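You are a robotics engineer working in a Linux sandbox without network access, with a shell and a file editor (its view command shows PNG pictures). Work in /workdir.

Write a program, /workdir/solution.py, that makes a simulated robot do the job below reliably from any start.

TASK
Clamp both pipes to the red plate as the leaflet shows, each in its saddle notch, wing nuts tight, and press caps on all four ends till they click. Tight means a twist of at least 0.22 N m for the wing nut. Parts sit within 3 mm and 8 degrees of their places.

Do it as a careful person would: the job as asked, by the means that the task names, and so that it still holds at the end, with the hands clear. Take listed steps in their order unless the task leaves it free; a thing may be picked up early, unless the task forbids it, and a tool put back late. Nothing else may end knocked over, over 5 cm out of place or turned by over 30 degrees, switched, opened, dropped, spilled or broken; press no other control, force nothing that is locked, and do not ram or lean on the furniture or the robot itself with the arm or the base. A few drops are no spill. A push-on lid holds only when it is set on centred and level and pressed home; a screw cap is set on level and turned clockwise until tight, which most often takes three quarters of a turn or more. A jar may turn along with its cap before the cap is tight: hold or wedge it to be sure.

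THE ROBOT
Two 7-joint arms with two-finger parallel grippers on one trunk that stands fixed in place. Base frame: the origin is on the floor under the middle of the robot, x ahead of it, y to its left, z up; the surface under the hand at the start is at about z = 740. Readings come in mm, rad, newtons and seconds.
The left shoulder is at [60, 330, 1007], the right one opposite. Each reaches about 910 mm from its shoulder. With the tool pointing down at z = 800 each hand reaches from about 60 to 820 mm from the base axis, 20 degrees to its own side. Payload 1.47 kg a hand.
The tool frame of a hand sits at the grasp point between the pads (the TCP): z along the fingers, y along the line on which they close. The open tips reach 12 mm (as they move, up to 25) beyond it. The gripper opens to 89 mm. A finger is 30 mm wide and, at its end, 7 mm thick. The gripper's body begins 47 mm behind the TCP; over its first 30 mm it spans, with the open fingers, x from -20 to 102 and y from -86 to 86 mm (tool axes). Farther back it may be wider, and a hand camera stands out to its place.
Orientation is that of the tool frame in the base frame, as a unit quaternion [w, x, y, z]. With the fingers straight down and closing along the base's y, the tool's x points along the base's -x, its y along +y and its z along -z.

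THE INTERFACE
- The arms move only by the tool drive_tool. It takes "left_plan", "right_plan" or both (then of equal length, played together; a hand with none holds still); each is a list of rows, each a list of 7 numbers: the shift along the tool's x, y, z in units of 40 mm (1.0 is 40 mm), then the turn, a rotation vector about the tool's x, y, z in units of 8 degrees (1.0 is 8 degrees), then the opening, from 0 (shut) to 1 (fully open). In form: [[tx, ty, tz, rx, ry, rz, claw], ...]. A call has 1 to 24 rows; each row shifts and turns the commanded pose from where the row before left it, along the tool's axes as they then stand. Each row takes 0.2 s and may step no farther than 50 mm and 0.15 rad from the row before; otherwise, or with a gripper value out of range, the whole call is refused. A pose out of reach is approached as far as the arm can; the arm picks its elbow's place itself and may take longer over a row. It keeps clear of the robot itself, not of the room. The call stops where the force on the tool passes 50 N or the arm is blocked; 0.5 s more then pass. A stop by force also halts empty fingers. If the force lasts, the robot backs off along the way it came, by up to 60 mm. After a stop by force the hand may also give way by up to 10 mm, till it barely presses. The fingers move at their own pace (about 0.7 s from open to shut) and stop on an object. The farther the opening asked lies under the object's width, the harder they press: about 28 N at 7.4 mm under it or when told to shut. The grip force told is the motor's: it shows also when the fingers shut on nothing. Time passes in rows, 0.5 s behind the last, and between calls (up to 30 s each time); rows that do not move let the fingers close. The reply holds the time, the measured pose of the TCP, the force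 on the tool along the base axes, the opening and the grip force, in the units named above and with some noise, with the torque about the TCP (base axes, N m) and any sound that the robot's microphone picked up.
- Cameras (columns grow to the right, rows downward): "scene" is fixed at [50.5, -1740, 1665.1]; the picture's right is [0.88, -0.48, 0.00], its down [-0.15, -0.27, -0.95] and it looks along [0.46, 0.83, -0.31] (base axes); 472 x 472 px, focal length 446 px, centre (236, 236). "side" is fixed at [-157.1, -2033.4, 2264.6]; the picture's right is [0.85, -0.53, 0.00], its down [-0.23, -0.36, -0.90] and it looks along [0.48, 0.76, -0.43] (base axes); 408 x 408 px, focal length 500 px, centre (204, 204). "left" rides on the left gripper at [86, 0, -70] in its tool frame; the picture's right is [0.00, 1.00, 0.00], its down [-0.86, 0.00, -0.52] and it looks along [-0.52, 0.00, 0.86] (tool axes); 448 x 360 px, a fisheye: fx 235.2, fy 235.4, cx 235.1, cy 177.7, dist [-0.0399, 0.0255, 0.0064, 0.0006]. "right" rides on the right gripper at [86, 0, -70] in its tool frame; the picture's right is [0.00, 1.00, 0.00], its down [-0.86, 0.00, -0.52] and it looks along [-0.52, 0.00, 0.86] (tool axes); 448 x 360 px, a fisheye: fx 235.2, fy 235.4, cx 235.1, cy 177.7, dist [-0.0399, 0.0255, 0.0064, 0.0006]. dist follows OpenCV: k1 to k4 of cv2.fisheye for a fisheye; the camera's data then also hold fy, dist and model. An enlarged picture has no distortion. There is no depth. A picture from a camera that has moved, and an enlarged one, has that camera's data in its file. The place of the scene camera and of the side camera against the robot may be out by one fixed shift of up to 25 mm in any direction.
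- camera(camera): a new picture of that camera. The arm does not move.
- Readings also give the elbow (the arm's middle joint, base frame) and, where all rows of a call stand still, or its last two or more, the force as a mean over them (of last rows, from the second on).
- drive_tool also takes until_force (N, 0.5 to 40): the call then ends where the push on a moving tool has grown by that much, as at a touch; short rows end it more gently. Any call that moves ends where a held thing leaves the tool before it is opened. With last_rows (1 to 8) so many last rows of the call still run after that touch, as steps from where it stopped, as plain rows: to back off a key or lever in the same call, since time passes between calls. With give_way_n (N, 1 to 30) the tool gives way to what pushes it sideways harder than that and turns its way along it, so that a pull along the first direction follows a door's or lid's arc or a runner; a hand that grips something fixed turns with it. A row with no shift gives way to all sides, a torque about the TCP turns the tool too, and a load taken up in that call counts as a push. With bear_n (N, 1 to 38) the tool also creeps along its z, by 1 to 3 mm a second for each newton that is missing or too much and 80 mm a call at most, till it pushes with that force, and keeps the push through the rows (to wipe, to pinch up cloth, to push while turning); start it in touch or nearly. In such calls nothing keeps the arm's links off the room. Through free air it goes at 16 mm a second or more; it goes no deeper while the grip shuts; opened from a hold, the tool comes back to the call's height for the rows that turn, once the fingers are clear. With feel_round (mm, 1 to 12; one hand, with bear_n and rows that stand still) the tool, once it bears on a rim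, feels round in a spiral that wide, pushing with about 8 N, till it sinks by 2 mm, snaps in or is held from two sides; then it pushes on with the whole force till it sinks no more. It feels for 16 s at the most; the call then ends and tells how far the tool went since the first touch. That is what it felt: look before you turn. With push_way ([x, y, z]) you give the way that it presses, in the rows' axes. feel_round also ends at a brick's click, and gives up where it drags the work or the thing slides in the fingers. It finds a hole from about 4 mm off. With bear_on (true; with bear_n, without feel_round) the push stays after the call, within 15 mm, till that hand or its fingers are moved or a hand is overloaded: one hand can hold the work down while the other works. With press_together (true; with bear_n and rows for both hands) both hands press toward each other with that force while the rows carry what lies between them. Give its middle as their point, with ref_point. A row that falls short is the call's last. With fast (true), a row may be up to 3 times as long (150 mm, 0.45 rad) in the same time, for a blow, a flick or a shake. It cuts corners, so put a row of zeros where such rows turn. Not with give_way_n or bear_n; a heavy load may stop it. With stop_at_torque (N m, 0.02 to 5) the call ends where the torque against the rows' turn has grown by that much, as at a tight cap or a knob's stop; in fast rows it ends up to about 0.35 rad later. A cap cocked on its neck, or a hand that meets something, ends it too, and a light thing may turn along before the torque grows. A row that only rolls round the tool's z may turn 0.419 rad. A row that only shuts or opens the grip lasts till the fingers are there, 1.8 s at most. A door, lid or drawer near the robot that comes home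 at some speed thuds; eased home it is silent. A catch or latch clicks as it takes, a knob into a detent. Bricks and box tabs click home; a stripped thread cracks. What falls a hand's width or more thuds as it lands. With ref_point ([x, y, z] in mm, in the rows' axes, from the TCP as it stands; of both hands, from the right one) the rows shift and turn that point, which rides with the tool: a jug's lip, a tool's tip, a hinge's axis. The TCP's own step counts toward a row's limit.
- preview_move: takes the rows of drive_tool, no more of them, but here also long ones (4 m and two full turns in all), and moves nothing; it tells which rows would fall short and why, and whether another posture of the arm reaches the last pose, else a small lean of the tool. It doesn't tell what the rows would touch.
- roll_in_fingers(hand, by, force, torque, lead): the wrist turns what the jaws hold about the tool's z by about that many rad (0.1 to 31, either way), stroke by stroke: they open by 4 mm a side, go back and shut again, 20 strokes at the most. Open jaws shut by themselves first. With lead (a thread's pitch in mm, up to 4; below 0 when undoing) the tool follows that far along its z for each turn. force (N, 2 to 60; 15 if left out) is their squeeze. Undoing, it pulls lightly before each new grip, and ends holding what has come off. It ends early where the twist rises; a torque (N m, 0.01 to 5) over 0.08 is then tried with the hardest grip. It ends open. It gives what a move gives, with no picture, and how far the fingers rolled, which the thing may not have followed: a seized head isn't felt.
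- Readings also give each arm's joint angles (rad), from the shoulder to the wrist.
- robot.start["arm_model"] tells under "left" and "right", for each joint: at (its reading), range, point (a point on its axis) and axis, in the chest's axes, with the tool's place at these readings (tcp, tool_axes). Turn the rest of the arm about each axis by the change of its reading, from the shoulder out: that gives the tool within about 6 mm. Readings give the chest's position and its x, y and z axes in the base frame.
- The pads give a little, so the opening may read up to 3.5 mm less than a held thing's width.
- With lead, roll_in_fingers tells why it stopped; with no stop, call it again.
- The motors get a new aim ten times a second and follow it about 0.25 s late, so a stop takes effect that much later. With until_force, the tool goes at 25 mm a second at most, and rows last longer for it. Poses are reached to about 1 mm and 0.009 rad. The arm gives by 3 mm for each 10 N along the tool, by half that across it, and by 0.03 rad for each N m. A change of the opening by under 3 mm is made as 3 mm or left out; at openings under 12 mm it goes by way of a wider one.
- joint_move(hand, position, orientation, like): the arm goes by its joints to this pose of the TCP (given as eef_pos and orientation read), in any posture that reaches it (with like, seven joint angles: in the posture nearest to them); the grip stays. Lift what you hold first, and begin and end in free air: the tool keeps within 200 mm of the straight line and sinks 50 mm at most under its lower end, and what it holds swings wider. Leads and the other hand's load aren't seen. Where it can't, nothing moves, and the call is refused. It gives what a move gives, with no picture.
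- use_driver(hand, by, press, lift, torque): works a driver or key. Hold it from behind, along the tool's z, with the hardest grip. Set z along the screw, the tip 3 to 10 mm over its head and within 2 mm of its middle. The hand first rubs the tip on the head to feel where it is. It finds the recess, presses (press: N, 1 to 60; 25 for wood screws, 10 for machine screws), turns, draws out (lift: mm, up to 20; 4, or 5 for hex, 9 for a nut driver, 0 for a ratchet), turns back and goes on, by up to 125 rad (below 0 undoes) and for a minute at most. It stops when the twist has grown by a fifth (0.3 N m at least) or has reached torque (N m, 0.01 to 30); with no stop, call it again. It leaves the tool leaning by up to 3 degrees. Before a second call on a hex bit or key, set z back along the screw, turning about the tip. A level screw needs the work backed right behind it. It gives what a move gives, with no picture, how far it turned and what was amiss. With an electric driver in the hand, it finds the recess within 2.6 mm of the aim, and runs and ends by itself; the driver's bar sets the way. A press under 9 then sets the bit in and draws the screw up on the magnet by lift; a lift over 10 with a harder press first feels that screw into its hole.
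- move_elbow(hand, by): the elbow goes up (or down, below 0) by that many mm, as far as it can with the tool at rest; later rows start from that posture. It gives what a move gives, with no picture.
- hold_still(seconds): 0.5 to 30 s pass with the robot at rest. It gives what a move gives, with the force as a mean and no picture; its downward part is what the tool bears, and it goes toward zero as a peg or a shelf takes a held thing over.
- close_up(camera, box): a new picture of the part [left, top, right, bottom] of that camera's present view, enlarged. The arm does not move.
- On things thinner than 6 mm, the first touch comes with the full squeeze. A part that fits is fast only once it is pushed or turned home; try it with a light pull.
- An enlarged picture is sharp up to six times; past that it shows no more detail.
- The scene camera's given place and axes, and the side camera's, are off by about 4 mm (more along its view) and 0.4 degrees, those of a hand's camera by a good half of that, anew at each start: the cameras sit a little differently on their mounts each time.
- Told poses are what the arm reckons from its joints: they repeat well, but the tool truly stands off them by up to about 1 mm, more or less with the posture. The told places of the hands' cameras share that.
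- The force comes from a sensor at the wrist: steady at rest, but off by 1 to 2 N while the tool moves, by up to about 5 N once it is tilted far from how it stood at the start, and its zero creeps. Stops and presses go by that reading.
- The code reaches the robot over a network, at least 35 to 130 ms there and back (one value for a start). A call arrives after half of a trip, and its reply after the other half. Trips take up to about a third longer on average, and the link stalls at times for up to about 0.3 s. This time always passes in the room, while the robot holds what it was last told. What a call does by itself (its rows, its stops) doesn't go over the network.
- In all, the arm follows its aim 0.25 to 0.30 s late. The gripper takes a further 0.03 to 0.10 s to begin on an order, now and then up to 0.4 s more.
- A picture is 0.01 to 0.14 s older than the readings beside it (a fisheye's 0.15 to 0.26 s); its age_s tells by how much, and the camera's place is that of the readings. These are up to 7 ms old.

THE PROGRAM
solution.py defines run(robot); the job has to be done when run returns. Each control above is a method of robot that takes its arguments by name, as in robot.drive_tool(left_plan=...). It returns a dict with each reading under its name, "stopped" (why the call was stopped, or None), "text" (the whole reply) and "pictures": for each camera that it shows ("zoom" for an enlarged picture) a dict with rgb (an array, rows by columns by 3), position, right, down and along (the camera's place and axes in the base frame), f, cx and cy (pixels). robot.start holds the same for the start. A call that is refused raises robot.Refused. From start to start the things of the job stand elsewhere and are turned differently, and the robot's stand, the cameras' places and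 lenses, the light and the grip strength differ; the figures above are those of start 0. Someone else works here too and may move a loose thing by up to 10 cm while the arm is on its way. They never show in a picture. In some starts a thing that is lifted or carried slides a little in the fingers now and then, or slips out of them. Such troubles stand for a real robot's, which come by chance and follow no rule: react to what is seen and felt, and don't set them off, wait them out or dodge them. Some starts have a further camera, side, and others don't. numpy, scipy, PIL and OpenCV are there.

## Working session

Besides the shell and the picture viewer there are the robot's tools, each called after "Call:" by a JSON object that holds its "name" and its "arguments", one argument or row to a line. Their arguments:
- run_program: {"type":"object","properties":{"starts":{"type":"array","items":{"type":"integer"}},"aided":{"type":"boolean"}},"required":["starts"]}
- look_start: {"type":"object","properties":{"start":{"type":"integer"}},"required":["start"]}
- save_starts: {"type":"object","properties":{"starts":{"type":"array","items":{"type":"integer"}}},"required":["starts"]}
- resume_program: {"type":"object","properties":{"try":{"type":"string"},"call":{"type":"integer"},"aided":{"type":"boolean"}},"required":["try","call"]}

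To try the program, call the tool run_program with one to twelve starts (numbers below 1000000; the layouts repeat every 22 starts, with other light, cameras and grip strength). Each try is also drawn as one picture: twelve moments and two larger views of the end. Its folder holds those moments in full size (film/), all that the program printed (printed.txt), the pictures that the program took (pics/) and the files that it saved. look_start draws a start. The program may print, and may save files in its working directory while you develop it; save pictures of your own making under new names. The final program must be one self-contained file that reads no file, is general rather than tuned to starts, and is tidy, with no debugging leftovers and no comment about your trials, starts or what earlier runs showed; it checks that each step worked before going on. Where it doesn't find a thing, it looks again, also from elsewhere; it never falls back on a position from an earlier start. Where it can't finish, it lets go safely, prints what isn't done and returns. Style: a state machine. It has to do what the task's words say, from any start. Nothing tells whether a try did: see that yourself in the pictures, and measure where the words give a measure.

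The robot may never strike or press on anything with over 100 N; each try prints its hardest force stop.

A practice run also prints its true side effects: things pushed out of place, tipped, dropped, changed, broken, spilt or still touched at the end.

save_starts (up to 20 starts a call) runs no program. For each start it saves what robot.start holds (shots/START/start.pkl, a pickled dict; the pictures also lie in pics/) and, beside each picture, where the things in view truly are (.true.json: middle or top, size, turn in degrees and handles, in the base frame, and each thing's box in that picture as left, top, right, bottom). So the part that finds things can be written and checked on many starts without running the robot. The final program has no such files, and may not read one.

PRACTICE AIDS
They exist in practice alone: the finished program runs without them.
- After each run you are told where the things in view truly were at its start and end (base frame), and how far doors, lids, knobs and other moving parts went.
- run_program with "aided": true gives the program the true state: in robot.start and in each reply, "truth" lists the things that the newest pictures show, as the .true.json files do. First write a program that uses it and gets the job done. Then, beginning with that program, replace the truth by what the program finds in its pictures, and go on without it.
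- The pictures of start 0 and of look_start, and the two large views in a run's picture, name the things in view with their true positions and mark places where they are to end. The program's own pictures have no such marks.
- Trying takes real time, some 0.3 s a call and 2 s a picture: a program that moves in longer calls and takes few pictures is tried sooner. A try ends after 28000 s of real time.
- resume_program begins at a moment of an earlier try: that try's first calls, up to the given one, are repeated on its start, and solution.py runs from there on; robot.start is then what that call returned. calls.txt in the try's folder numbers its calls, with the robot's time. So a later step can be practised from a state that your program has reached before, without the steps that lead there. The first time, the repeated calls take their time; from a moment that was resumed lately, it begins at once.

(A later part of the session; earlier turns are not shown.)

```bash
cd /workdir; cat src/d_kinds.py
```

```text
# ---------------------------------------------------------------- the kinds of parts

# The doubt in a part's shift and turn.
ON_A_LEVEL = (6, 6, 1, 1e-6, 1e-6, 0.15)
ANYHOW = (5, 5, 5, 0.2, 0.2, 0.2)


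def over_plate(plate, point, margin=0.0):
    return bool((np.abs(carry(inv(plate), point)[:2]) < np.array([87.6, 135.1]) + margin).all())


def patches(plan, mask, area):
    """The middles of the mask's patches of about that area; a patch of two or three times as much is split."""
    labels, count = ndimage.label(mask > 0.5)
    shares = np.bincount(labels.ravel(), minlength=count + 1) * plan.cell ** 2 / area
    middles = []
    for label in 1 + np.flatnonzero((shares[1:] > 0.3) & (shares[1:] < 3.5)):
        points = plan.points[labels == label]
        along = points @ np.linalg.eigh(np.cov(points.T))[1][:, -1]
        pieces = np.array_split(points[along.argsort()], max(1, int(shares[label] + 0.25)))
        middles += [piece.mean(axis=0) for piece in pieces]
    return middles


def bearing(vector):
    return np.arctan2(vector[1], vector[0])


def unit(vector):
    return np.asarray(vector, float) / norm(vector)


def distinct(items, alike):
    """The items, without those that are like an earlier one."""
    kept = []
    for item in items:
        if not any(alike(item, other) for other in kept):
            kept.append(item)
            yield item


class Kind:
    """What a kind of part looks like, how it comes to rest and where it can be gripped."""

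    name = ''
    shapes = []
    colour = ''
    area = 0.0
    rests = [(np.eye(4), np.pi)]    # poses on a level surface, each with the turn after which it looks the same
    pinches = []                    # lines along which the fingers can close on it: middle, direction, width
    least_score = 0.6
    spacing = 25.0                  # the least distance between two such parts
    rack_height, least_wood = 0.0, 1.0          # how high it lies on the rack, and how much wood then shows round it
    view_height, view_ahead = 170.0, 25.0       # where the camera goes for a close look

    def __init__(self):
        self.cloud = wireframe([solid for shape in self.shapes for solid in shape.solids])
        self.marks = self.shapes                # the shapes whose outline is sharp against the table
        self.telling = corners(self.shapes)     # what has to show for the part to be spotted

    def middle(self, pose):
        return corners(self.marks, pose).mean(axis=0)

    def underside(self, pose):
        return corners(self.shapes, pose)[:, 2].min()

    def ground(self, view, point):
        """The point of the plate, the rack or the table on which a thing seen at the point would lie."""
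        plate = view.arm.plate
        wood = sample(view.mask('yellow'), view.project(point + np.r_[ring(22), ring(30)])).mean() > self.least_wood
        on_plate = over_plate(plate, along_sight(view, point, at(plate)[2]), -2)
        level, half = at(plate)[2] if on_plate else view.arm.table + self.rack_height * wood, self.middle(self.rests[0][0])[2]
        return along_sight(view, point, level + half) - (0, 0, half)

    def spot(self, plan):
        """Rough poses of such parts in the plan, each with a score."""
        found = []
        for middle in patches(plan, plan.mask(self.colour), self.area):
            ground = self.ground(plan.view, middle)
            found.append(max((recognise(plan.view, self.colour, ground, 14, self.shapes, raised(rest, ground[2]),
                                        np.arange(0, period, 10 * DEG)) for rest, period in self.rests),
                             key=lambda entry: entry[0]))
        return [(score, pose) for score, pose in found if score > self.least_score]

    def variants(self, pose):
        """The poses that a part spotted in that pose may really have."""
        return [pose]

    def seek(self, views, near, known, close):
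        """Likely poses of such a part that lies anyhow near the point, best first."""
        if close:
            found = hunt(views, self.shapes, self.colour, near, 12, near[2] + np.arange(-12, 13, 4), attitudes(22.5 * DEG), known, 64)
        else:
            found = hunt(views, self.shapes, self.colour, near, 115, views[0].arm.table + np.arange(4, 85, 8), attitudes(36 * DEG), known, 100)
        dev_note('seek', *[score for score, _ in found[:3]])
        return [self.righted(pose) for score, pose in found if score > 0.45]

    def measure(self, views, guess):
        """The exact pose of a part that lies anyhow, and how well it matches the views."""
        middle = shift(*self.middle(np.eye(4)))
        pose, support = fit([shape.moved(inv(middle)) for shape in self.marks], views, guess @ middle, ANYHOW, (5, 3, 1.5, 1))
        return self.righted(pose @ inv(middle)), support

    def righted(self, pose):
        """The same pose, told with the z axis as high as the part's symmetry allows."""
        return pose

    def seats(self, place):
        """The poses in which the part sits in its place."""
        return [place, place @ turn(z=np.pi)]

    def clasps(self, pose):
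        """Further grips, from several sides, for a part that lies askew or hemmed in."""
        grips = []
        for (point, direction, width), side in itertools.product(self.pinches, (1, -1)):
            across, point = side * pose[:3, :3] @ unit(direction), carry(pose, point)
            slope = np.arcsin(np.clip(across[2], -1, 1))
            if abs(slope) < 42 * DEG:
                hand = upright(point, bearing(across) - np.pi / 2) @ turn(x=-slope)
                for lean, offset, depth in itertools.product((0, 25, 45, -18), (0, -7, 7, -11, 11), (6, 2.5)):
                    tool = hand @ turn(y=lean * DEG) @ shift(-offset, 0, depth - tip_reach(width))
                    short = max(0.0, self.underside(pose) + 2.2 - lowest(tool, width)) / -tool[2, 2]
                    if depth - short > (0 if depth > 5 else 2.4):
                        cost = 2 + abs(slope) / (12 * DEG) + abs(lean) / 15 + abs(offset) / 4 + (6 - depth + short) / 2
                        grips.append(Grip(inv(pose) @ tool @ shift(z=-short), width, cost))
        return grips


class Saddle(Kind):
    colour = 'green'
    area = 2500.0
    pinches = [((0, y, 6.8), direction, width) for y, direction, width in (
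        (0, (0, 1, 0), 67.7), (0, (1, 0, 0), 30.2), (22, (1, 0, 0), 30.2), (-22, (1, 0, 0), 30.2), (0, (0, 0, 1), 13.6))]

    def __init__(self, name, notches_up):
        self.name, self.notches_up = name, notches_up
        self.shapes = [saddle_shape().moved(np.eye(4) if notches_up else shift(z=SADDLE_HEIGHT) @ turn(y=np.pi))]
        super().__init__()

    def stripes(self, view, pose):
        """How unevenly the top is lit along its length: notches show as stripes."""
        along = np.linspace(-28, 28, 57)
        lines = [carry(pose, np.c_[np.full(57, x), along, np.full(57, 12.0)]) for x in (-8, 8)]
        light = np.mean([sample(view.layer('light'), view.project(line)) for line in lines], axis=0)
        return np.std(light - np.polyval(np.polyfit(along, light, 2), along)) / light.mean()

    def spot(self, plan):
        return [(score, pose) for score, pose in super().spot(plan)
                if (self.stripes(plan.view, pose) > 0.027) == self.notches_up]

    def grips(self, pose):
        top = (0, 0, SADDLE_HEIGHT)
        ends = [grasp(top, yaw, 67.7, 11, offset, cost=abs(offset) / 5) for yaw in (0, np.pi) for offset in (0, -9, 9)]
        return ends + [grasp(top, yaw, 30.2, 11 if self.notches_up else 5.5, offset, cost=1 + abs(offset) / 5)
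                       for yaw in (-np.pi / 2, np.pi / 2) for offset in (0, -10, 10, -20, 20)]


class Nut(Kind):
    name = 'wing nut'
    shapes = [nut_shape()]
    colour = 'yellow'
    area = 420.0
    on_hub, on_wings = (shift(z=z) @ turn(y=slant * DEG) @ shift(z=-10) for z, slant in ((7.5, 92), (6.8, 122)))
    rests = [(on_hub, 2 * np.pi), (np.eye(4), np.pi)]
    pinches = [((0, 0, 15), (0, 1, 0), 38.6), ((0, 0, 4), (1, 0, 0), 16.4), ((0, 0, 5.6), (0, 0, 1), 15.6)]
    least_score = 0.45
    spacing = 16.0

    def variants(self, pose):
        if tilt(pose) < UPRIGHT:
            return [pose]
        ground = shift(*carry(pose, (0, 0, 10))[:2], self.underside(pose) + 0.5) @ turn(z=bearing(pose[:3, 2]))
        return [ground @ self.on_hub, ground @ self.on_wings]

    def grips(self, pose):
        """Standing, it is taken by the flats of its wings; lying flat, across its outline."""
        if tilt(pose) < UPRIGHT:
            return [grasp((0, 0, 20), yaw, 4.4, 5.5) for yaw in (np.pi / 2, -np.pi / 2)]
        if abs(pose[2, 1]) > 0.15 or abs(pose[2, 2]) > 0.6:
            return []
        pose, lie = (pose if pose[2, 0] < 0 else pose @ turn(z=np.pi)), pose
        yaw, outline = bearing(pose[:3, 2]) + np.pi, self.shapes[0].corners * (0, 1, 1)
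        tips = self.underside(pose) + 2.6
        grips = [grasp((*carry(pose, (0, 0, 10))[:2], tips), yaw + flip, 20, 0, offset, cost=3 + abs(offset) / 5)
                 for flip in (-np.pi / 2, np.pi / 2) for offset in (0, -9, 9)]
        for skew in np.array([0, 12, -12, 24, -24, 55, -55, 72, -72]) * DEG:
            across, along = np.array([0, np.cos(skew), np.sin(skew)]), np.array([0, -np.sin(skew), np.cos(skew)])
            a, b = outline[np.argsort(outline @ across)[[0, -1]]]
            stagger = abs((b - a) @ along) / 2
            middle = (*carry(pose, (a + b) / 2)[:2], tips)
            grips += [grasp(middle, bearing(pose[:3, :3] @ along) + flip, (b - a) @ across, 0, offset,
                            cost=abs(offset + 5) / 5 + stagger)
                      for flip in (np.pi, 0) for offset in (-5, -10, 3, 7, 11) if abs(offset) + stagger < 13.5]
        return [grip._replace(tool=inv(lie) @ grip.tool) for grip in grips]

    def seats(self, place):
        return [place @ turn(z=yaw * DEG) for yaw in range(0, 360, 45)]


class Cap(Kind):
    """Its frame lies in its middle, with x toward the open end."""

    name = 'cap'
    shapes = [Shape('yellow', [carry(ALONG_X, rod(10.5, -10, 10))])]
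    colour = 'cap'
    area = 480.0
    rests = [(shift(z=10.5), np.pi)]
    pinches = [((0, 0, 0), direction, 21) for direction in ((0, 1, 0), (0, 1, 1), (0, 0, 1), (0, -1, 1), (1, 0, 0))]
    rack_height, least_wood = 6.5, 0.45

    def spot(self, plan):
        """Which end is open does not show from above; until it is seen, it is taken to be the far one."""
        return [(score, pose if pose[0, 0] > 0 else pose @ turn(z=np.pi)) for score, pose in super().spot(plan)]

    def right_way_round(self, view, pose):
        """Whether the end that faces the camera is open or shut as the pose has it."""
        end = np.sign((at(view.pose) - at(pose)) @ pose[:3, 0])
        rim = agreement([Shape('any', [carry(ALONG_X, ring(8, 10 * end))])], view, pose)
        dev_note('mouth', end, rim)
        return (rim > 0.35) == (end > 0)

    def righted(self, pose):
        return pose @ turn(x=np.arctan2(-pose[2, 1], pose[2, 2]))

    def grips(self, pose):
        return [grasp((0, 0, 0), yaw, 21, 5.5, offset) for yaw, offset in ((0, -9.5), (np.pi, 9.5))]

    def seats(self, place):
        return [place]


class Cover(Kind):
    name = 'cover plate'
    shapes = [Shape('any', [slab(15, 34.3, 0, COVER_HEIGHT)])]
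    colour = 'plain'
    pinches = [((0, y, COVER_HEIGHT / 2), direction, width) for y, direction, width in (
        (0, (0, 1, 0), 68.6), (0, (1, 0, 0), 30), (22, (1, 0, 0), 30), (-22, (1, 0, 0), 30), (0, (0, 0, 1), 4.5))]
    rack_height, least_wood = 15.5, 0.04

    def __init__(self):
        super().__init__()
        self.marks = [Shape('any', [outline]) for outline in (slab(14.85, 34.05, COVER_HEIGHT, COVER_HEIGHT),
                                                              ring(4.7, COVER_HEIGHT))]

    def spot(self, plan):
        """Steel may look like the table, so a cover is found by its dark hole and its straight edges."""
        view = plan.view
        light = np.log(plan.redraw(view.layer('light')) + 0.02)
        hole = cv2.GaussianBlur(light, (0, 0), 7 / plan.cell) - cv2.GaussianBlur(light, (0, 0), 2 / plan.cell)
        peaks = (hole == ndimage.maximum_filter(hole, 9)) & (hole > 0.15) & plan.valid
        plain, found = view.mask('plain'), []
        for point in plan.points[peaks]:
            ground = shift(*self.ground(view, point))
            rim = view.project(self.middle(ground) + ring(10))
            shade = sample(view.layer('light'), np.r_[view.project([self.middle(ground)]), rim])
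            if sample(plain, rim).mean() > 0.85 and shade[0] < 0.8 * shade[1:].min():
                poses = [ground @ turn(z=yaw) for yaw in np.arange(0, 180, 3) * DEG]
                found.append(max(((self.edged(view, pose), pose) for pose in poses), key=lambda entry: entry[0]))
        return [(score, pose) for score, pose in found if score > self.least_score]

    def edged(self, view, pose):
        """How clearly the picture changes across the edges of a cover in that pose."""
        points = [(x, y, COVER_HEIGHT) for x in (-15, 15) for y in np.linspace(-30, 30, 11)]
        points += [(x, y, COVER_HEIGHT) for y in (-34.3, 34.3) for x in np.linspace(-11, 11, 4)]
        outward = np.array(points) * (np.abs(points) >= (15, 34, np.inf)) / (15, 34.3, 1)
        shades = np.array([[sample(channel, view.project(carry(pose, points + outward * offset)))
                            for channel in cv2.split(view.balanced())] for offset in (-3, -1, 1, 3)])
        return float(np.minimum(np.abs(shades[1:] - shades[0]).mean(axis=1).max(axis=0) / 0.25, 1).mean())

    def righted(self, pose):
        return pose if pose[2, 2] > 0 else pose @ shift(z=COVER_HEIGHT) @ turn(y=np.pi)

    def grips(self, pose):
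        return [grasp((0, 0, COVER_HEIGHT), quarters * np.pi / 2, 30 if quarters % 2 else 68.6, depth,
                      cost=quarters % 2 + 2 * (6 - depth)) for quarters in range(4) for depth in (6, 3.7)]


class Pipe(Kind):
    spacing = 2000.0
    view_height, view_ahead = 270.0, 70.0

    def __init__(self, name, half_span, depth, bend, holds):
        self.name, self.half_span, self.depth, self.holds = name, half_span, depth, holds
        self.shapes = pipe_shapes(half_span, depth, bend)
        super().__init__()
        self.marks = self.shapes[:1]
        self.telling = block((-10, 70), (-half_span - 16, half_span + 16), (0,))

    def hexagons(self, pose):
        return carry(pose, [(0, self.half_span, 0), (0, -self.half_span, 0)])

    def pairs(self, brass):
        """The poses that put the pipe's hexagons on two of the points."""
        return [shift(*(a + b) / 2) @ turn(z=bearing(b - a) - np.pi / 2) @ turn(x=np.arcsin(unit(b - a)[2]))
                for a, b in itertools.permutations(brass, 2) if abs(norm(b - a) - 2 * self.half_span) < 7]

    def spot(self, plan):
        """A pipe is a pair of brass hexagons, the right way apart, with a shiny leg behind each."""
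        view = plan.view
        brass = [along_sight(view, point, view.arm.table + 13) for point in patches(plan, plan.mask('yellow'), 450)]
        poses = [raised(pose, -2) @ turn(y=3 / self.depth) for pose in self.pairs(brass)]
        found = [(min(self.shiny(view, pose, side) for side in (-1, 1)), pose) for pose in poses]
        return [(score, pose) for score, pose in found if score > self.least_score]

    def shiny(self, view, pose, side):
        """The share of a leg that shows brighter than what lies beside it."""
        across = np.arange(-16, 17, 2.0)
        points = carry(pose, [(x, side * self.half_span + y, 0) for x in np.linspace(15, 100, 10) for y in across])
        shade = sample(view.layer('steel'), view.project(points)).reshape(10, -1)
        seen = view.shows(points).reshape(10, -1).all(axis=1)
        shines = shade[:, 3:-3].max(axis=1) > 1.25 * np.maximum(shade[:, 0], shade[:, -1])
        return shines[seen].sum() / max(seen.sum(), 4)

    def seek(self, views, near, known, close):
        """The hexagons are found in space first, and then the slope of the legs."""
        table, others, brass = views[0].arm.table, cKDTree(known), []
        masks = [cv2.GaussianBlur(view.mask('yellow'), (0, 0), 6 * view.focal[0] / norm(at(view.pose) - near)) for view in views]
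        for view in views:
            plan = Plan(view, table + 35, near[:2] - 220, near[:2] + 220, 1.5)
            for point in patches(plan, plan.mask('yellow'), 400):
                sight = along_sight(view, point, table + np.arange(8, 100.0)[:, None])
                votes = np.mean([sample(mask, other.project(sight)) for other, mask in zip(views, masks)], axis=0)
                brass.append((votes.max(), sight[votes.argmax()]))
        brass = [point for votes, point in sorted(brass, key=lambda entry: -entry[0])
                 if votes > 0.4 and others.query(point)[0] > 12]
        poses = [pose @ turn(y=slope * DEG) for pose in self.pairs(list(distinct(brass, lambda a, b: norm(a - b) < 12)))
                 for slope in range(-30, 31, 3)]
        found = [(np.mean([agreement(self.shapes[1:], view, pose, 3) for view in views]), pose)
                 for pose in poses if self.underside(pose) > table - 6]
        found.sort(key=lambda entry: -entry[0])
        dev_note('seek', len(brass), *[float(score) for score, _ in found[:3]])
        return [pose for score, pose in found]

    def measure(self, views, guess):
        return fit(self.shapes, views, guess, (4, 4, 4, 0.05, 0.05, 0.05), (4, 2, 1))

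    def grips(self, pose):
        return [grasp((x, side * self.half_span, 0), np.pi, 16, 7, lean=lean * DEG, cost=cost)
                for side in (1, -1) for cost, x in enumerate(self.holds) for lean in (0, 15, 30)]

    def seats(self, place):
        return [place]


UPRIGHT = 35 * DEG      # tilted less, a part falls back onto its foot
LOWER, UPPER = Saddle('lower saddle', True), Saddle('upper saddle', False)
INNER, OUTER = Pipe('inner pipe', 65, 140, 30, (36,)), Pipe('outer pipe', 105, 180.6, 48, (110, 32))
COVER, NUT, CAP = Cover(), Nut(), Cap()
PIPES = (INNER, OUTER)
KINDS = (INNER, OUTER, LOWER, UPPER, COVER, CAP, NUT)


class Part:
    """A part in a pose, spotted from that far away; view is the close picture that it was measured in."""

    def __init__(self, kind, pose, distance=0.0, view=None):
        self.kind, self.pose, self.distance, self.view = kind, pose, distance, view

    @property
    def cloud(self):
        return carry(self.pose, self.kind.cloud)

    @property
    def middle(self):
        return self.kind.middle(self.pose)


# A kind of part and its place on the plate.
Step = namedtuple('Step', 'kind place')

PIPE_PLACE = shift(-117.5, 0, 17)
STACK_TOP = 35.5
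CAP_HOME = -18.7        # from the middle of a hexagon to that of its cap
CLEAR_THE_WAY = Step(None, None)
STEPS = ([Step(LOWER, raised(stud, PAD_TOP)) for stud in STUDS]
         + [Step(INNER, PIPE_PLACE), Step(OUTER, PIPE_PLACE)]
         + [Step(UPPER, raised(stud, STACK_TOP - COVER_HEIGHT - SADDLE_HEIGHT)) for stud in STUDS]
         + [Step(COVER, raised(stud, STACK_TOP - COVER_HEIGHT)) for stud in STUDS]
         + [Step(NUT, raised(stud, STUD_TOP)) for stud in STUDS]
         + [Step(CAP, PIPE_PLACE @ shift(CAP_HOME, y)) for y in (105, 65, -65, -105)])
FINISHED_CLOUD = np.vstack([carry(step.place, step.kind.cloud) for step in STEPS])
```

```bash
cd /workdir; cat src/e_bench.py src/f_plan.py
```

```text
# ---------------------------------------------------------------- the bench

TABLE_TINT = (0.9, 1.0, 1.06)
TRAVEL_HEIGHT = 125.0
LEAFLET_CLOUD = grid((0, 150), (-212, 212), 0, 6) @ [[1, 0, 260 / 150], [0, 1, 0], [0, 0, 1]]


def find_plate(view):
    """A rough pose of the plate from the red patch in the view; its size tells its height."""
    level = 766.0
    for _ in range(2):
        plan = Plan(view, level, (350, -350), (850, 350), 2.0)
        patch = plan.largest(plan.mask('red') > 0.5)[:, :2].astype(np.float32)
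        if len(patch) < 5000:
            return None
        middle, sides, angle = cv2.minAreaRect(patch)
        scale = 270.2 / max(sides)
        eye = at(view.pose)
        centre = eye + (np.r_[middle, level] - eye) * scale
        level = centre[2]
    if abs(min(sides) * scale - 177) > 10:
        return None
    return shift(*centre) @ turn(z=(angle * DEG + np.pi / 4) % (np.pi / 2) - np.pi / 4)


def find_leaflet(view):
    """The pose of the middle of the leaflet's foot, from the white margin along it."""
    margin = [Shape('paper', [block((0, 15), (-212, 212), (0,))])]
    score, foot = recognise(view, 'paper', carry(view.arm.plate, (150, 0, 0)), np.array([110, 250]), margin,
                            shift(z=view.arm.table), np.arange(-16, 17, 2) * DEG, 3.0)
    return foot if score > 0.15 else None


def calibrate(arm, plate):
    """Measure the plate and the camera's true seat on the hand, from pictures of the plate and the fingers."""
    views = []
    for twist in (130, 45, -45, -130):
        point = carry(plate, (-20, 0, 175))
        arm.move(arm.within_reach(upright(point, arm.easy_yaw(point) + arm.side * twist * DEG)))
        views.append(arm.zoom(corners(PLATE, plate)))
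    plate, _ = fit(PLATE, views[:1], plate, (10, 10, 10, 1e-6, 1e-6, 0.05), (12, 6, 3))
    arm.move(upright(carry(plate, (-60, arm.side * 330, 175)), np.pi))
    sightings = list(itertools.product(views, PLATE))
    for opening in (60, 25):
        arm.grip(opening)
        arm.rest()
        fingers = finger_shape(arm.opening)
        sightings.append((arm.zoom(carry(arm.aim, fingers.corners[fingers.corners[:, 2] > -5]), 12), fingers))

    def unpack(x):
        return MOUNT @ shift(*x[:3]) @ turn(*x[3:6]), nudge(plate, np.r_[x[6:9], 0, 0, x[9]])

    def placing(x):
        mount, pose = unpack(x)
        return [inv(mount) if shape.colour == 'dark' else inv(view.tool @ mount) @ pose for view, shape in sightings]

    x, support = align(sightings, placing, (4, 4, 6, 0.01, 0.01, 0.01, 10, 10, 10, 0.03), (8, 5, 3, 2, 1.2, 1))
    if support < 0.45:
        raise Trouble('the pictures of the plate and the fingers do not agree')
    arm.mount, arm.plate = unpack(x)


def off_sight(view, point, others):
    """How near the line of sight through the point passes to the nearest of the others."""
    eye = at(view.pose)
    return np.linalg.norm(np.cross(others - eye, (point - eye) / norm(point - eye)), axis=1).min()


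class Bench:
    """What is known to lie on the table, and the ways over it."""

    def __init__(self, robot):
        self.arms = self.left, self.right = Arm(robot, 'left'), Arm(robot, 'right')
        self.leaflet = None
        self.rack = np.zeros((0, 3))
        self.loose = []
        self.mounted = []

    @property
    def plate(self):
        return self.left.plate

    @property
    def table(self):
        return self.left.table

    def assembly(self):
        return np.vstack([carry(self.plate, PLATE_CLOUD), self.leaflet] + [part.cloud for part in self.mounted])

    def obstacles(self, besides=None):
        return np.vstack([self.assembly(), self.rack] + [part.cloud for part in self.loose if part is not besides])

    def parts(self, kind):
        return [part for part in self.loose if part.kind is kind]

    def in_the_way(self, part):
        return cKDTree(carry(self.plate, FINISHED_CLOUD)[:, :2]).query(part.middle[:2])[0] < 40

    def free_spots(self, besides, room):
        """Points of the table with so much room round them, now and when the job is done."""
        spots = carry(self.plate, grid((-215, 60), (-480, 480), -PLATE_HEIGHT, 20))
        taken = [self.obstacles(besides), carry(self.plate, FINISHED_CLOUD)]
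        taken += [carry(pipe.pose, grid((0, 140), (-65, 65), 0, 20)) for pipe in self.parts(INNER) + self.parts(OUTER)]
        return spots[cKDTree(np.vstack(taken)[:, :2]).query(spots[:, :2])[0] > room]

    def acquaint(self, arm):
        """Let the arm find the plate and calibrate its camera."""
        for x, y, z in ((600, 110, 1070), (540, 0, 1040), (650, 220, 1060)):
            arm.move(arm.within_reach(upright((x, arm.side * y, z), np.pi)), opening=FULL_OPENING)
            view = arm.look()
            plan = Plan(view, 740, (400, -300), (700, 300), 4.0)
            arm.grey = np.float32(np.median(plan.redraw(view.rgb)[plan.valid & (plan.mask('red') < 0.1)], axis=0) / TABLE_TINT)
            view.layers.clear()
            plate = find_plate(view)
            if plate is not None:
                return calibrate(arm, plate)
        raise Trouble('the plate was not found')

    def locate_leaflet(self, arm):
        for x, y in ((-30, 0), (-60, 80), (0, -80)):
            point = carry(arm.plate, (x, y, 310))
            arm.move(arm.within_reach(upright(point, arm.easy_yaw(point) - arm.side * 130 * DEG)), opening=FULL_OPENING)
            foot = find_leaflet(arm.look())
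            if foot is not None:
                self.leaflet = carry(foot, LEAFLET_CLOUD)
                return
        raise Trouble('the leaflet was not found')

    def travel(self, arm, goal, load=None, opening=None):
        """Take the hand, and the points of its load, to the goal: over all parts and round the leaflet."""
        hang = 0 if load is None else max(at(pose)[2] - carry(pose, load)[:, 2].min() - 30 for pose in (arm.aim, goal))
        height = max(self.table + TRAVEL_HEIGHT + max(hang, 0), min(at(arm.aim)[2], at(goal)[2]))
        up, over = (at_height(pose, max(height, at(pose)[2])) for pose in (arm.aim, goal))
        poses, paper = arm.between(up, over, 12), cKDTree(self.leaflet)
        near = any(clearance(pose, FULL_OPENING, self.leaflet) < 12
                   or load is not None and paper.query(carry(pose, load))[0].min() < 15 for pose in poses)
        front = self.leaflet[:, 0].min() - 90
        way = [up] + [shift(x=min(0, front - at(pose)[0])) @ pose for pose in (up, over) if near] + [over]
        if load is None:
            arm.move(*way, goal, opening=opening)
        else:
            poses = arm.path(way, 20, up)
            points = np.r_[load, wireframe([block(*box.T) for box in hand_boxes(arm.opening)])]
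            heights = ndimage.maximum_filter1d(self.least_heights(poses, points), 3)
            heights[-1] = max(heights[-1], at(goal)[2])
            arm.move(*map(at_height, poses, heights), goal, step=22)

    def least_heights(self, poses, points):
        """How low each tool pose may lie for the points to clear everything; a load kept low cannot fall far."""
        def cells(points):
            return tuple(np.clip((points[:, :2] + (0, 1000)) / 4, 0, 499).astype(int).T)

        things = self.obstacles()
        unboxed = [part.cloud[:, 2].max() for part in self.loose if part.kind is not CAP]
        tops = np.full((500, 500), min(max(unboxed, default=self.table), self.table + 25))
        np.maximum.at(tops, cells(things), things[:, 2])
        tops = ndimage.maximum_filter(tops, 9) + 10
        return np.array([at(pose)[2] + (tops[cells(carry(pose, points))] - carry(pose, points)[:, 2]).max() for pose in poses])

    def park(self, arm):
        if not arm.parked:
            self.travel(arm, arm.home)
            arm.unwind()

    def call(self, arm):
        """Make room for the arm."""
        self.park(self.right if arm is self.left else self.left)

    def overlook(self, arm, point, height):
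        """Bring the camera to that height over the point, with the hand on the robot's side of it."""
        self.call(arm)
        goal = arm.within_reach(upright((point[0] - 86, point[1], self.table + height - 70), np.pi))
        while clearance(goal, FULL_OPENING, self.leaflet) < 15:
            goal = shift(-10) @ goal
        self.travel(arm, goal, opening=FULL_OPENING)
        return arm.look()

    def survey(self, turn_number):
        """Look the whole table over; each turn does so from other places."""
        self.loose = []
        x, y = at(self.plate)[:2] + ((0, 0), (-40, 50), (30, -50))[turn_number % 3]
        for arm in sorted(self.arms, key=lambda arm: arm.parked):
            for ahead, aside in ((140, 130), (-40, 110), (-40, 370), (140, 370)):
                self.notice(self.overlook(arm, (x + ahead, y + arm.side * aside), 335))
        if not len(self.rack):
            self.rack = np.vstack([self.rack] + [carry(at_height(part.pose, self.table), grid((-31, 31), (-31, 31), 6.5, 5))
                                                 for part in self.parts(CAP) + self.parts(COVER)])

    def notice(self, view, close=False):
        """Add the parts that show in the view; a close view also tells which ones are gone."""
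        eye = at(view.pose)
        reach = 1.3 * (eye[2] - self.table)
        plan = Plan(view, self.table + 10, np.maximum(eye[:2] - reach, (230, -720)), eye[:2] + (reach / 3, reach), 1.5)
        if close:
            self.loose = [part for part in self.loose if norm((eye - part.middle)[:2]) > 0.6 * reach
                          or not view.shows(carry(part.pose, part.kind.telling), 8).all()]
        for kind in KINDS:
            for _, pose in sorted(kind.spot(plan), key=lambda entry: -entry[0]):
                hidden = not view.shows(carry(pose, kind.telling), 8).all()
                part = Part(kind, pose, norm(eye - at(pose)) + 300 * hidden)
                same = [other for other in self.loose if norm(other.middle - part.middle)
                        < (kind.spacing if other.kind is kind else min(kind.spacing, other.kind.spacing, 25))]
                if (all(type(other.kind) is type(kind) and part.distance < other.distance - 5 for other in same)
                        and off_sight(view, part.middle, self.lookalikes(kind)) > 14):
                    self.loose = [other for other in self.loose if other not in same] + [part]
        others = cKDTree(self.lookalikes(NUT))
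        self.loose = [part for part in self.loose if part.kind is not NUT or others.query(part.middle)[0] > 20]

    def lookalikes(self, kind):
        """Points on things that might be mistaken for a loose part of that kind."""
        points = [self.leaflet] + [carry(self.plate @ stud, block((0,), (0,), range(0, 50, 7))) for stud in STUDS]
        points += [part.middle for part in self.mounted]
        if kind is NUT:
            points += [part.middle + ring(14, -8, 8) for part in self.parts(CAP)]
        if kind in (NUT, CAP):
            points += [part.kind.hexagons(part.pose) for part in self.loose + self.mounted if part.kind in (INNER, OUTER)]
        return np.vstack(points)


# ---------------------------------------------------------------- choosing grips

# An arm's grip number index on a part, approached with the fingers slack wider than the part.
Hold = namedtuple('Hold', 'arm index slack cost')
# The holds to take a part with, the pose to bring it to, and the state that does so.
Move = namedtuple('Move', 'holds goal state')

NUT_LEAN = 65 * DEG
PIPE_TILT = 70 * DEG


def grip_of(hold, part):
    return part.kind.grips(part.pose)[hold.index]


def tool_at(hold, part, goal):
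    """The tool's pose when the held part is at the goal."""
    return goal @ inv(part.pose) @ grip_of(hold, part).tool


def tipped(hold, pipe, pose, angle=PIPE_TILT):
    """The pose with the held leg swung up round the other one: so tipped, a pipe does not turn in one hand."""
    side = np.sign(carry(inv(pipe.pose), at(grip_of(hold, pipe).tool))[1])
    free_leg = shift(y=-side * pipe.kind.half_span)
    return pose @ free_leg @ turn(x=side * angle) @ inv(free_leg)


def holds_for(bench, part, besides):
    """The holds that can be taken on the part without touching anything but besides, cheapest first."""
    obstacles, holds = bench.obstacles(besides), []
    for arm, (index, grip) in itertools.product(bench.arms, enumerate(part.kind.grips(part.pose))):
        far_leg = part.kind is OUTER and carry(inv(part.pose), at(grip.tool))[1] * arm.side < 0
        if arm.strain(grip.tool) < 1 and not far_leg:
            for slack in (14, 7):
                room = min(clearance(grip.tool, grip.width + extra, obstacles) for extra in (0, slack))
                if room > 0.8:
                    habit = 3 if part.view and part.view.arm is not arm else 0
                    cost = grip.cost + max(0, 6 - room) + (14 - slack) / 3 + 3 * arm.strain(grip.tool) + habit
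                    holds.append(Hold(arm, index, slack, cost))
    return sorted(holds, key=lambda hold: hold.cost)


def cost_at(hold, part, goal, obstacles, least_room):
    """What it costs to bring the part to the goal with that hold; infinite where it cannot be done."""
    grip, tool = grip_of(hold, part), tool_at(hold, part, goal)
    if hold.arm.strain(tool) > 1 or min(clearance(tool, grip.width + extra, obstacles) for extra in (0, 8)) < least_room:
        return np.inf
    return hold.cost + 3 * hold.arm.strain(tool)


def direct_moves(bench, part, place, besides):
    """The ways from where the part lies straight to its place, best first; the outer pipe takes both hands."""
    obstacles = bench.obstacles(besides)

    def cost(hold, goal):
        poses = [goal] + [tipped(hold, part, pose) for pose in (part.pose, goal) if part.kind is INNER]
        return max(cost_at(hold, part, pose, obstacles, 0.2) for pose in poses)

    ways = sorted(((cost(hold, goal), hold, goal) for hold in holds_for(bench, part, besides)
                   for goal in part.kind.seats(hold.arm.plate @ place, part.pose)), key=lambda way: way[0])
    state = {INNER: 'lay_pipe', OUTER: 'lay_pipe', NUT: 'start_nut', CAP: 'press_cap'}.get(part.kind, 'slip_on')
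    moves = [Move([hold], goal, state) for total, hold, goal in ways if total < np.inf]
    if part.kind is OUTER:
        lefts, rights = ([move for move in moves if move.holds[0].arm is arm][:2] for arm in bench.arms)
        return [Move(left.holds + right.holds, left.goal, state) for left in lefts for right in rights]
    return moves


def landing(part, hold, spot, tool):
    """The pose in which the part touches the table at the spot, with the tool turned as given."""
    pose = tool @ inv(grip_of(hold, part).tool) @ part.pose
    points = corners(part.kind.shapes, pose)
    return shift(*(spot - (*points.mean(axis=0)[:2], points[:, 2].min()))) @ pose


def tipping_moves(bench, nut):
    """Ways to tip a nut from its wings onto its hub, or from there onto its foot, by leaning the hand over."""
    obstacles, spots = bench.obstacles(nut), bench.free_spots(nut, 45)
    tilt = np.arccos(nut.pose[2, 2])
    leaning = turn(y=-NUT_LEAN if tilt < 107 * DEG else 96 * DEG - tilt) @ upright((0, 0, 0), np.pi)
    holds = [hold for hold in holds_for(bench, nut, nut)
             if abs(wrap(heading(grip_of(hold, nut).tool) + np.pi - bearing(nut.pose[:3, 2]))) < 5 * DEG
             and lowest(tool_at(hold, nut, landing(nut, hold, np.zeros(3), leaning)), 38.6) > 1]
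    for hold in holds[:1] + [hold for hold in holds if hold.arm is not holds[0].arm][:1]:
        shoulder = hold.arm.shoulder
        near = [spot for spot in spots if 380 < norm(spot[:2] - shoulder) < 640]
        for spot in sorted(near, key=lambda spot: norm(spot[:2] - (430, 0)))[:160:2]:
            for swing in np.array([45, -45, 70, -70]) * DEG:
                goal = landing(nut, hold, spot, turn(z=bearing(spot[:2] - shoulder) + swing) @ leaning)
                if cost_at(hold, nut, goal, obstacles, 12) < np.inf:
                    yield Move([hold], goal, 'set_down')
                    break


def lowest(tool, opening):
    return min(carry(tool, block(*box.T))[:, 2].min() for box in hand_boxes(opening))


def relay_moves(bench, part, place):
    """Ways to a free spot; from there the part can go straight to the place, if one is given."""
    obstacles = bench.obstacles(part)
    spots = sorted(bench.free_spots(part, 50), key=lambda spot: norm(spot[:2] - (400, 0)))[:60:2]
    if place is not None and not any(over_plate(bench.plate, other.middle) for other in bench.loose):
        spots.insert(0, carry(bench.plate, (-45, 0, 0)))
    for hold, spot, yaw in itertools.product(holds_for(bench, part, part)[:3], spots, (np.pi, np.pi / 2, -np.pi / 2)):
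        tool = grip_of(hold, part).tool
        goal = landing(part, hold, spot, turn(z=yaw - heading(tool)) @ tool)
        if cost_at(hold, part, goal, obstacles, 2) < np.inf and (
                place is None or direct_moves(bench, Part(part.kind, goal), place, part)):
            yield Move([hold], goal, 'set_down')


def slide_moves(bench, pipe, place):
    """Ways to slide a pipe over the table to where it can be taken to its place."""
    obstacles = bench.obstacles(pipe)
    tree = cKDTree(obstacles)
    room = min(8, tree.query(pipe.cloud)[0].min() - 1)
    ways = np.array([(x, y, 0, 0, 0, -share * heading(pipe.pose))
                     for x in range(-90, 61, 15) for y in range(-120, 121, 15) for share in (0, 1)])
    for hold in holds_for(bench, pipe, pipe)[:2]:
        for way in sorted(ways, key=lambda way: norm(way * (1.5, 1, 0, 0, 0, 100))):
            goal, beyond = nudge(pipe.pose, way), nudge(pipe.pose, way * (1 + 12 / max(norm(way), 1)))
            if (all(tree.query(carry(nudge(pipe.pose, way * share), pipe.kind.cloud[::3]))[0].min() > room
                    for share in np.linspace(0.2, 1.2, 6)) and cost_at(hold, pipe, beyond, obstacles, 3) < np.inf
                    and all(direct_moves(bench, Part(pipe.kind, pose), place, pipe) for pose in (goal, beyond))):
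                yield Move([hold], beyond, 'slide')


def possible_moves(bench, part, place):
    """The moves that bring the part nearer to its place, best first; a nut without a place is only set aside."""
    if part.kind is NUT and not NUT.stands(part.pose):
        yield from itertools.islice(tipping_moves(bench, part), 8)
        place = None
    elif place is not None:
        yield from direct_moves(bench, part, place, part)[:6]
    yield from itertools.islice((slide_moves if part.kind in (INNER, OUTER) else relay_moves)(bench, part, place), 4)


def within_joint_limits(bench, part, move):
    """Whether the arm gets through the move from the posture that it is in."""
    hold = move.holds[0]
    poses = [part.pose, move.goal]
    if part.kind is INNER and move.state == 'lay_pipe':
        poses[1:1] = [tipped(hold, part, pose) for pose in poses]
    else:
        poses[1:1] = [at_height(pose, bench.table + 100) for pose in poses]
    return hold.arm.reaches(*(tool_at(hold, part, pose) for pose in [raised(part.pose, 100)] + poses))
```

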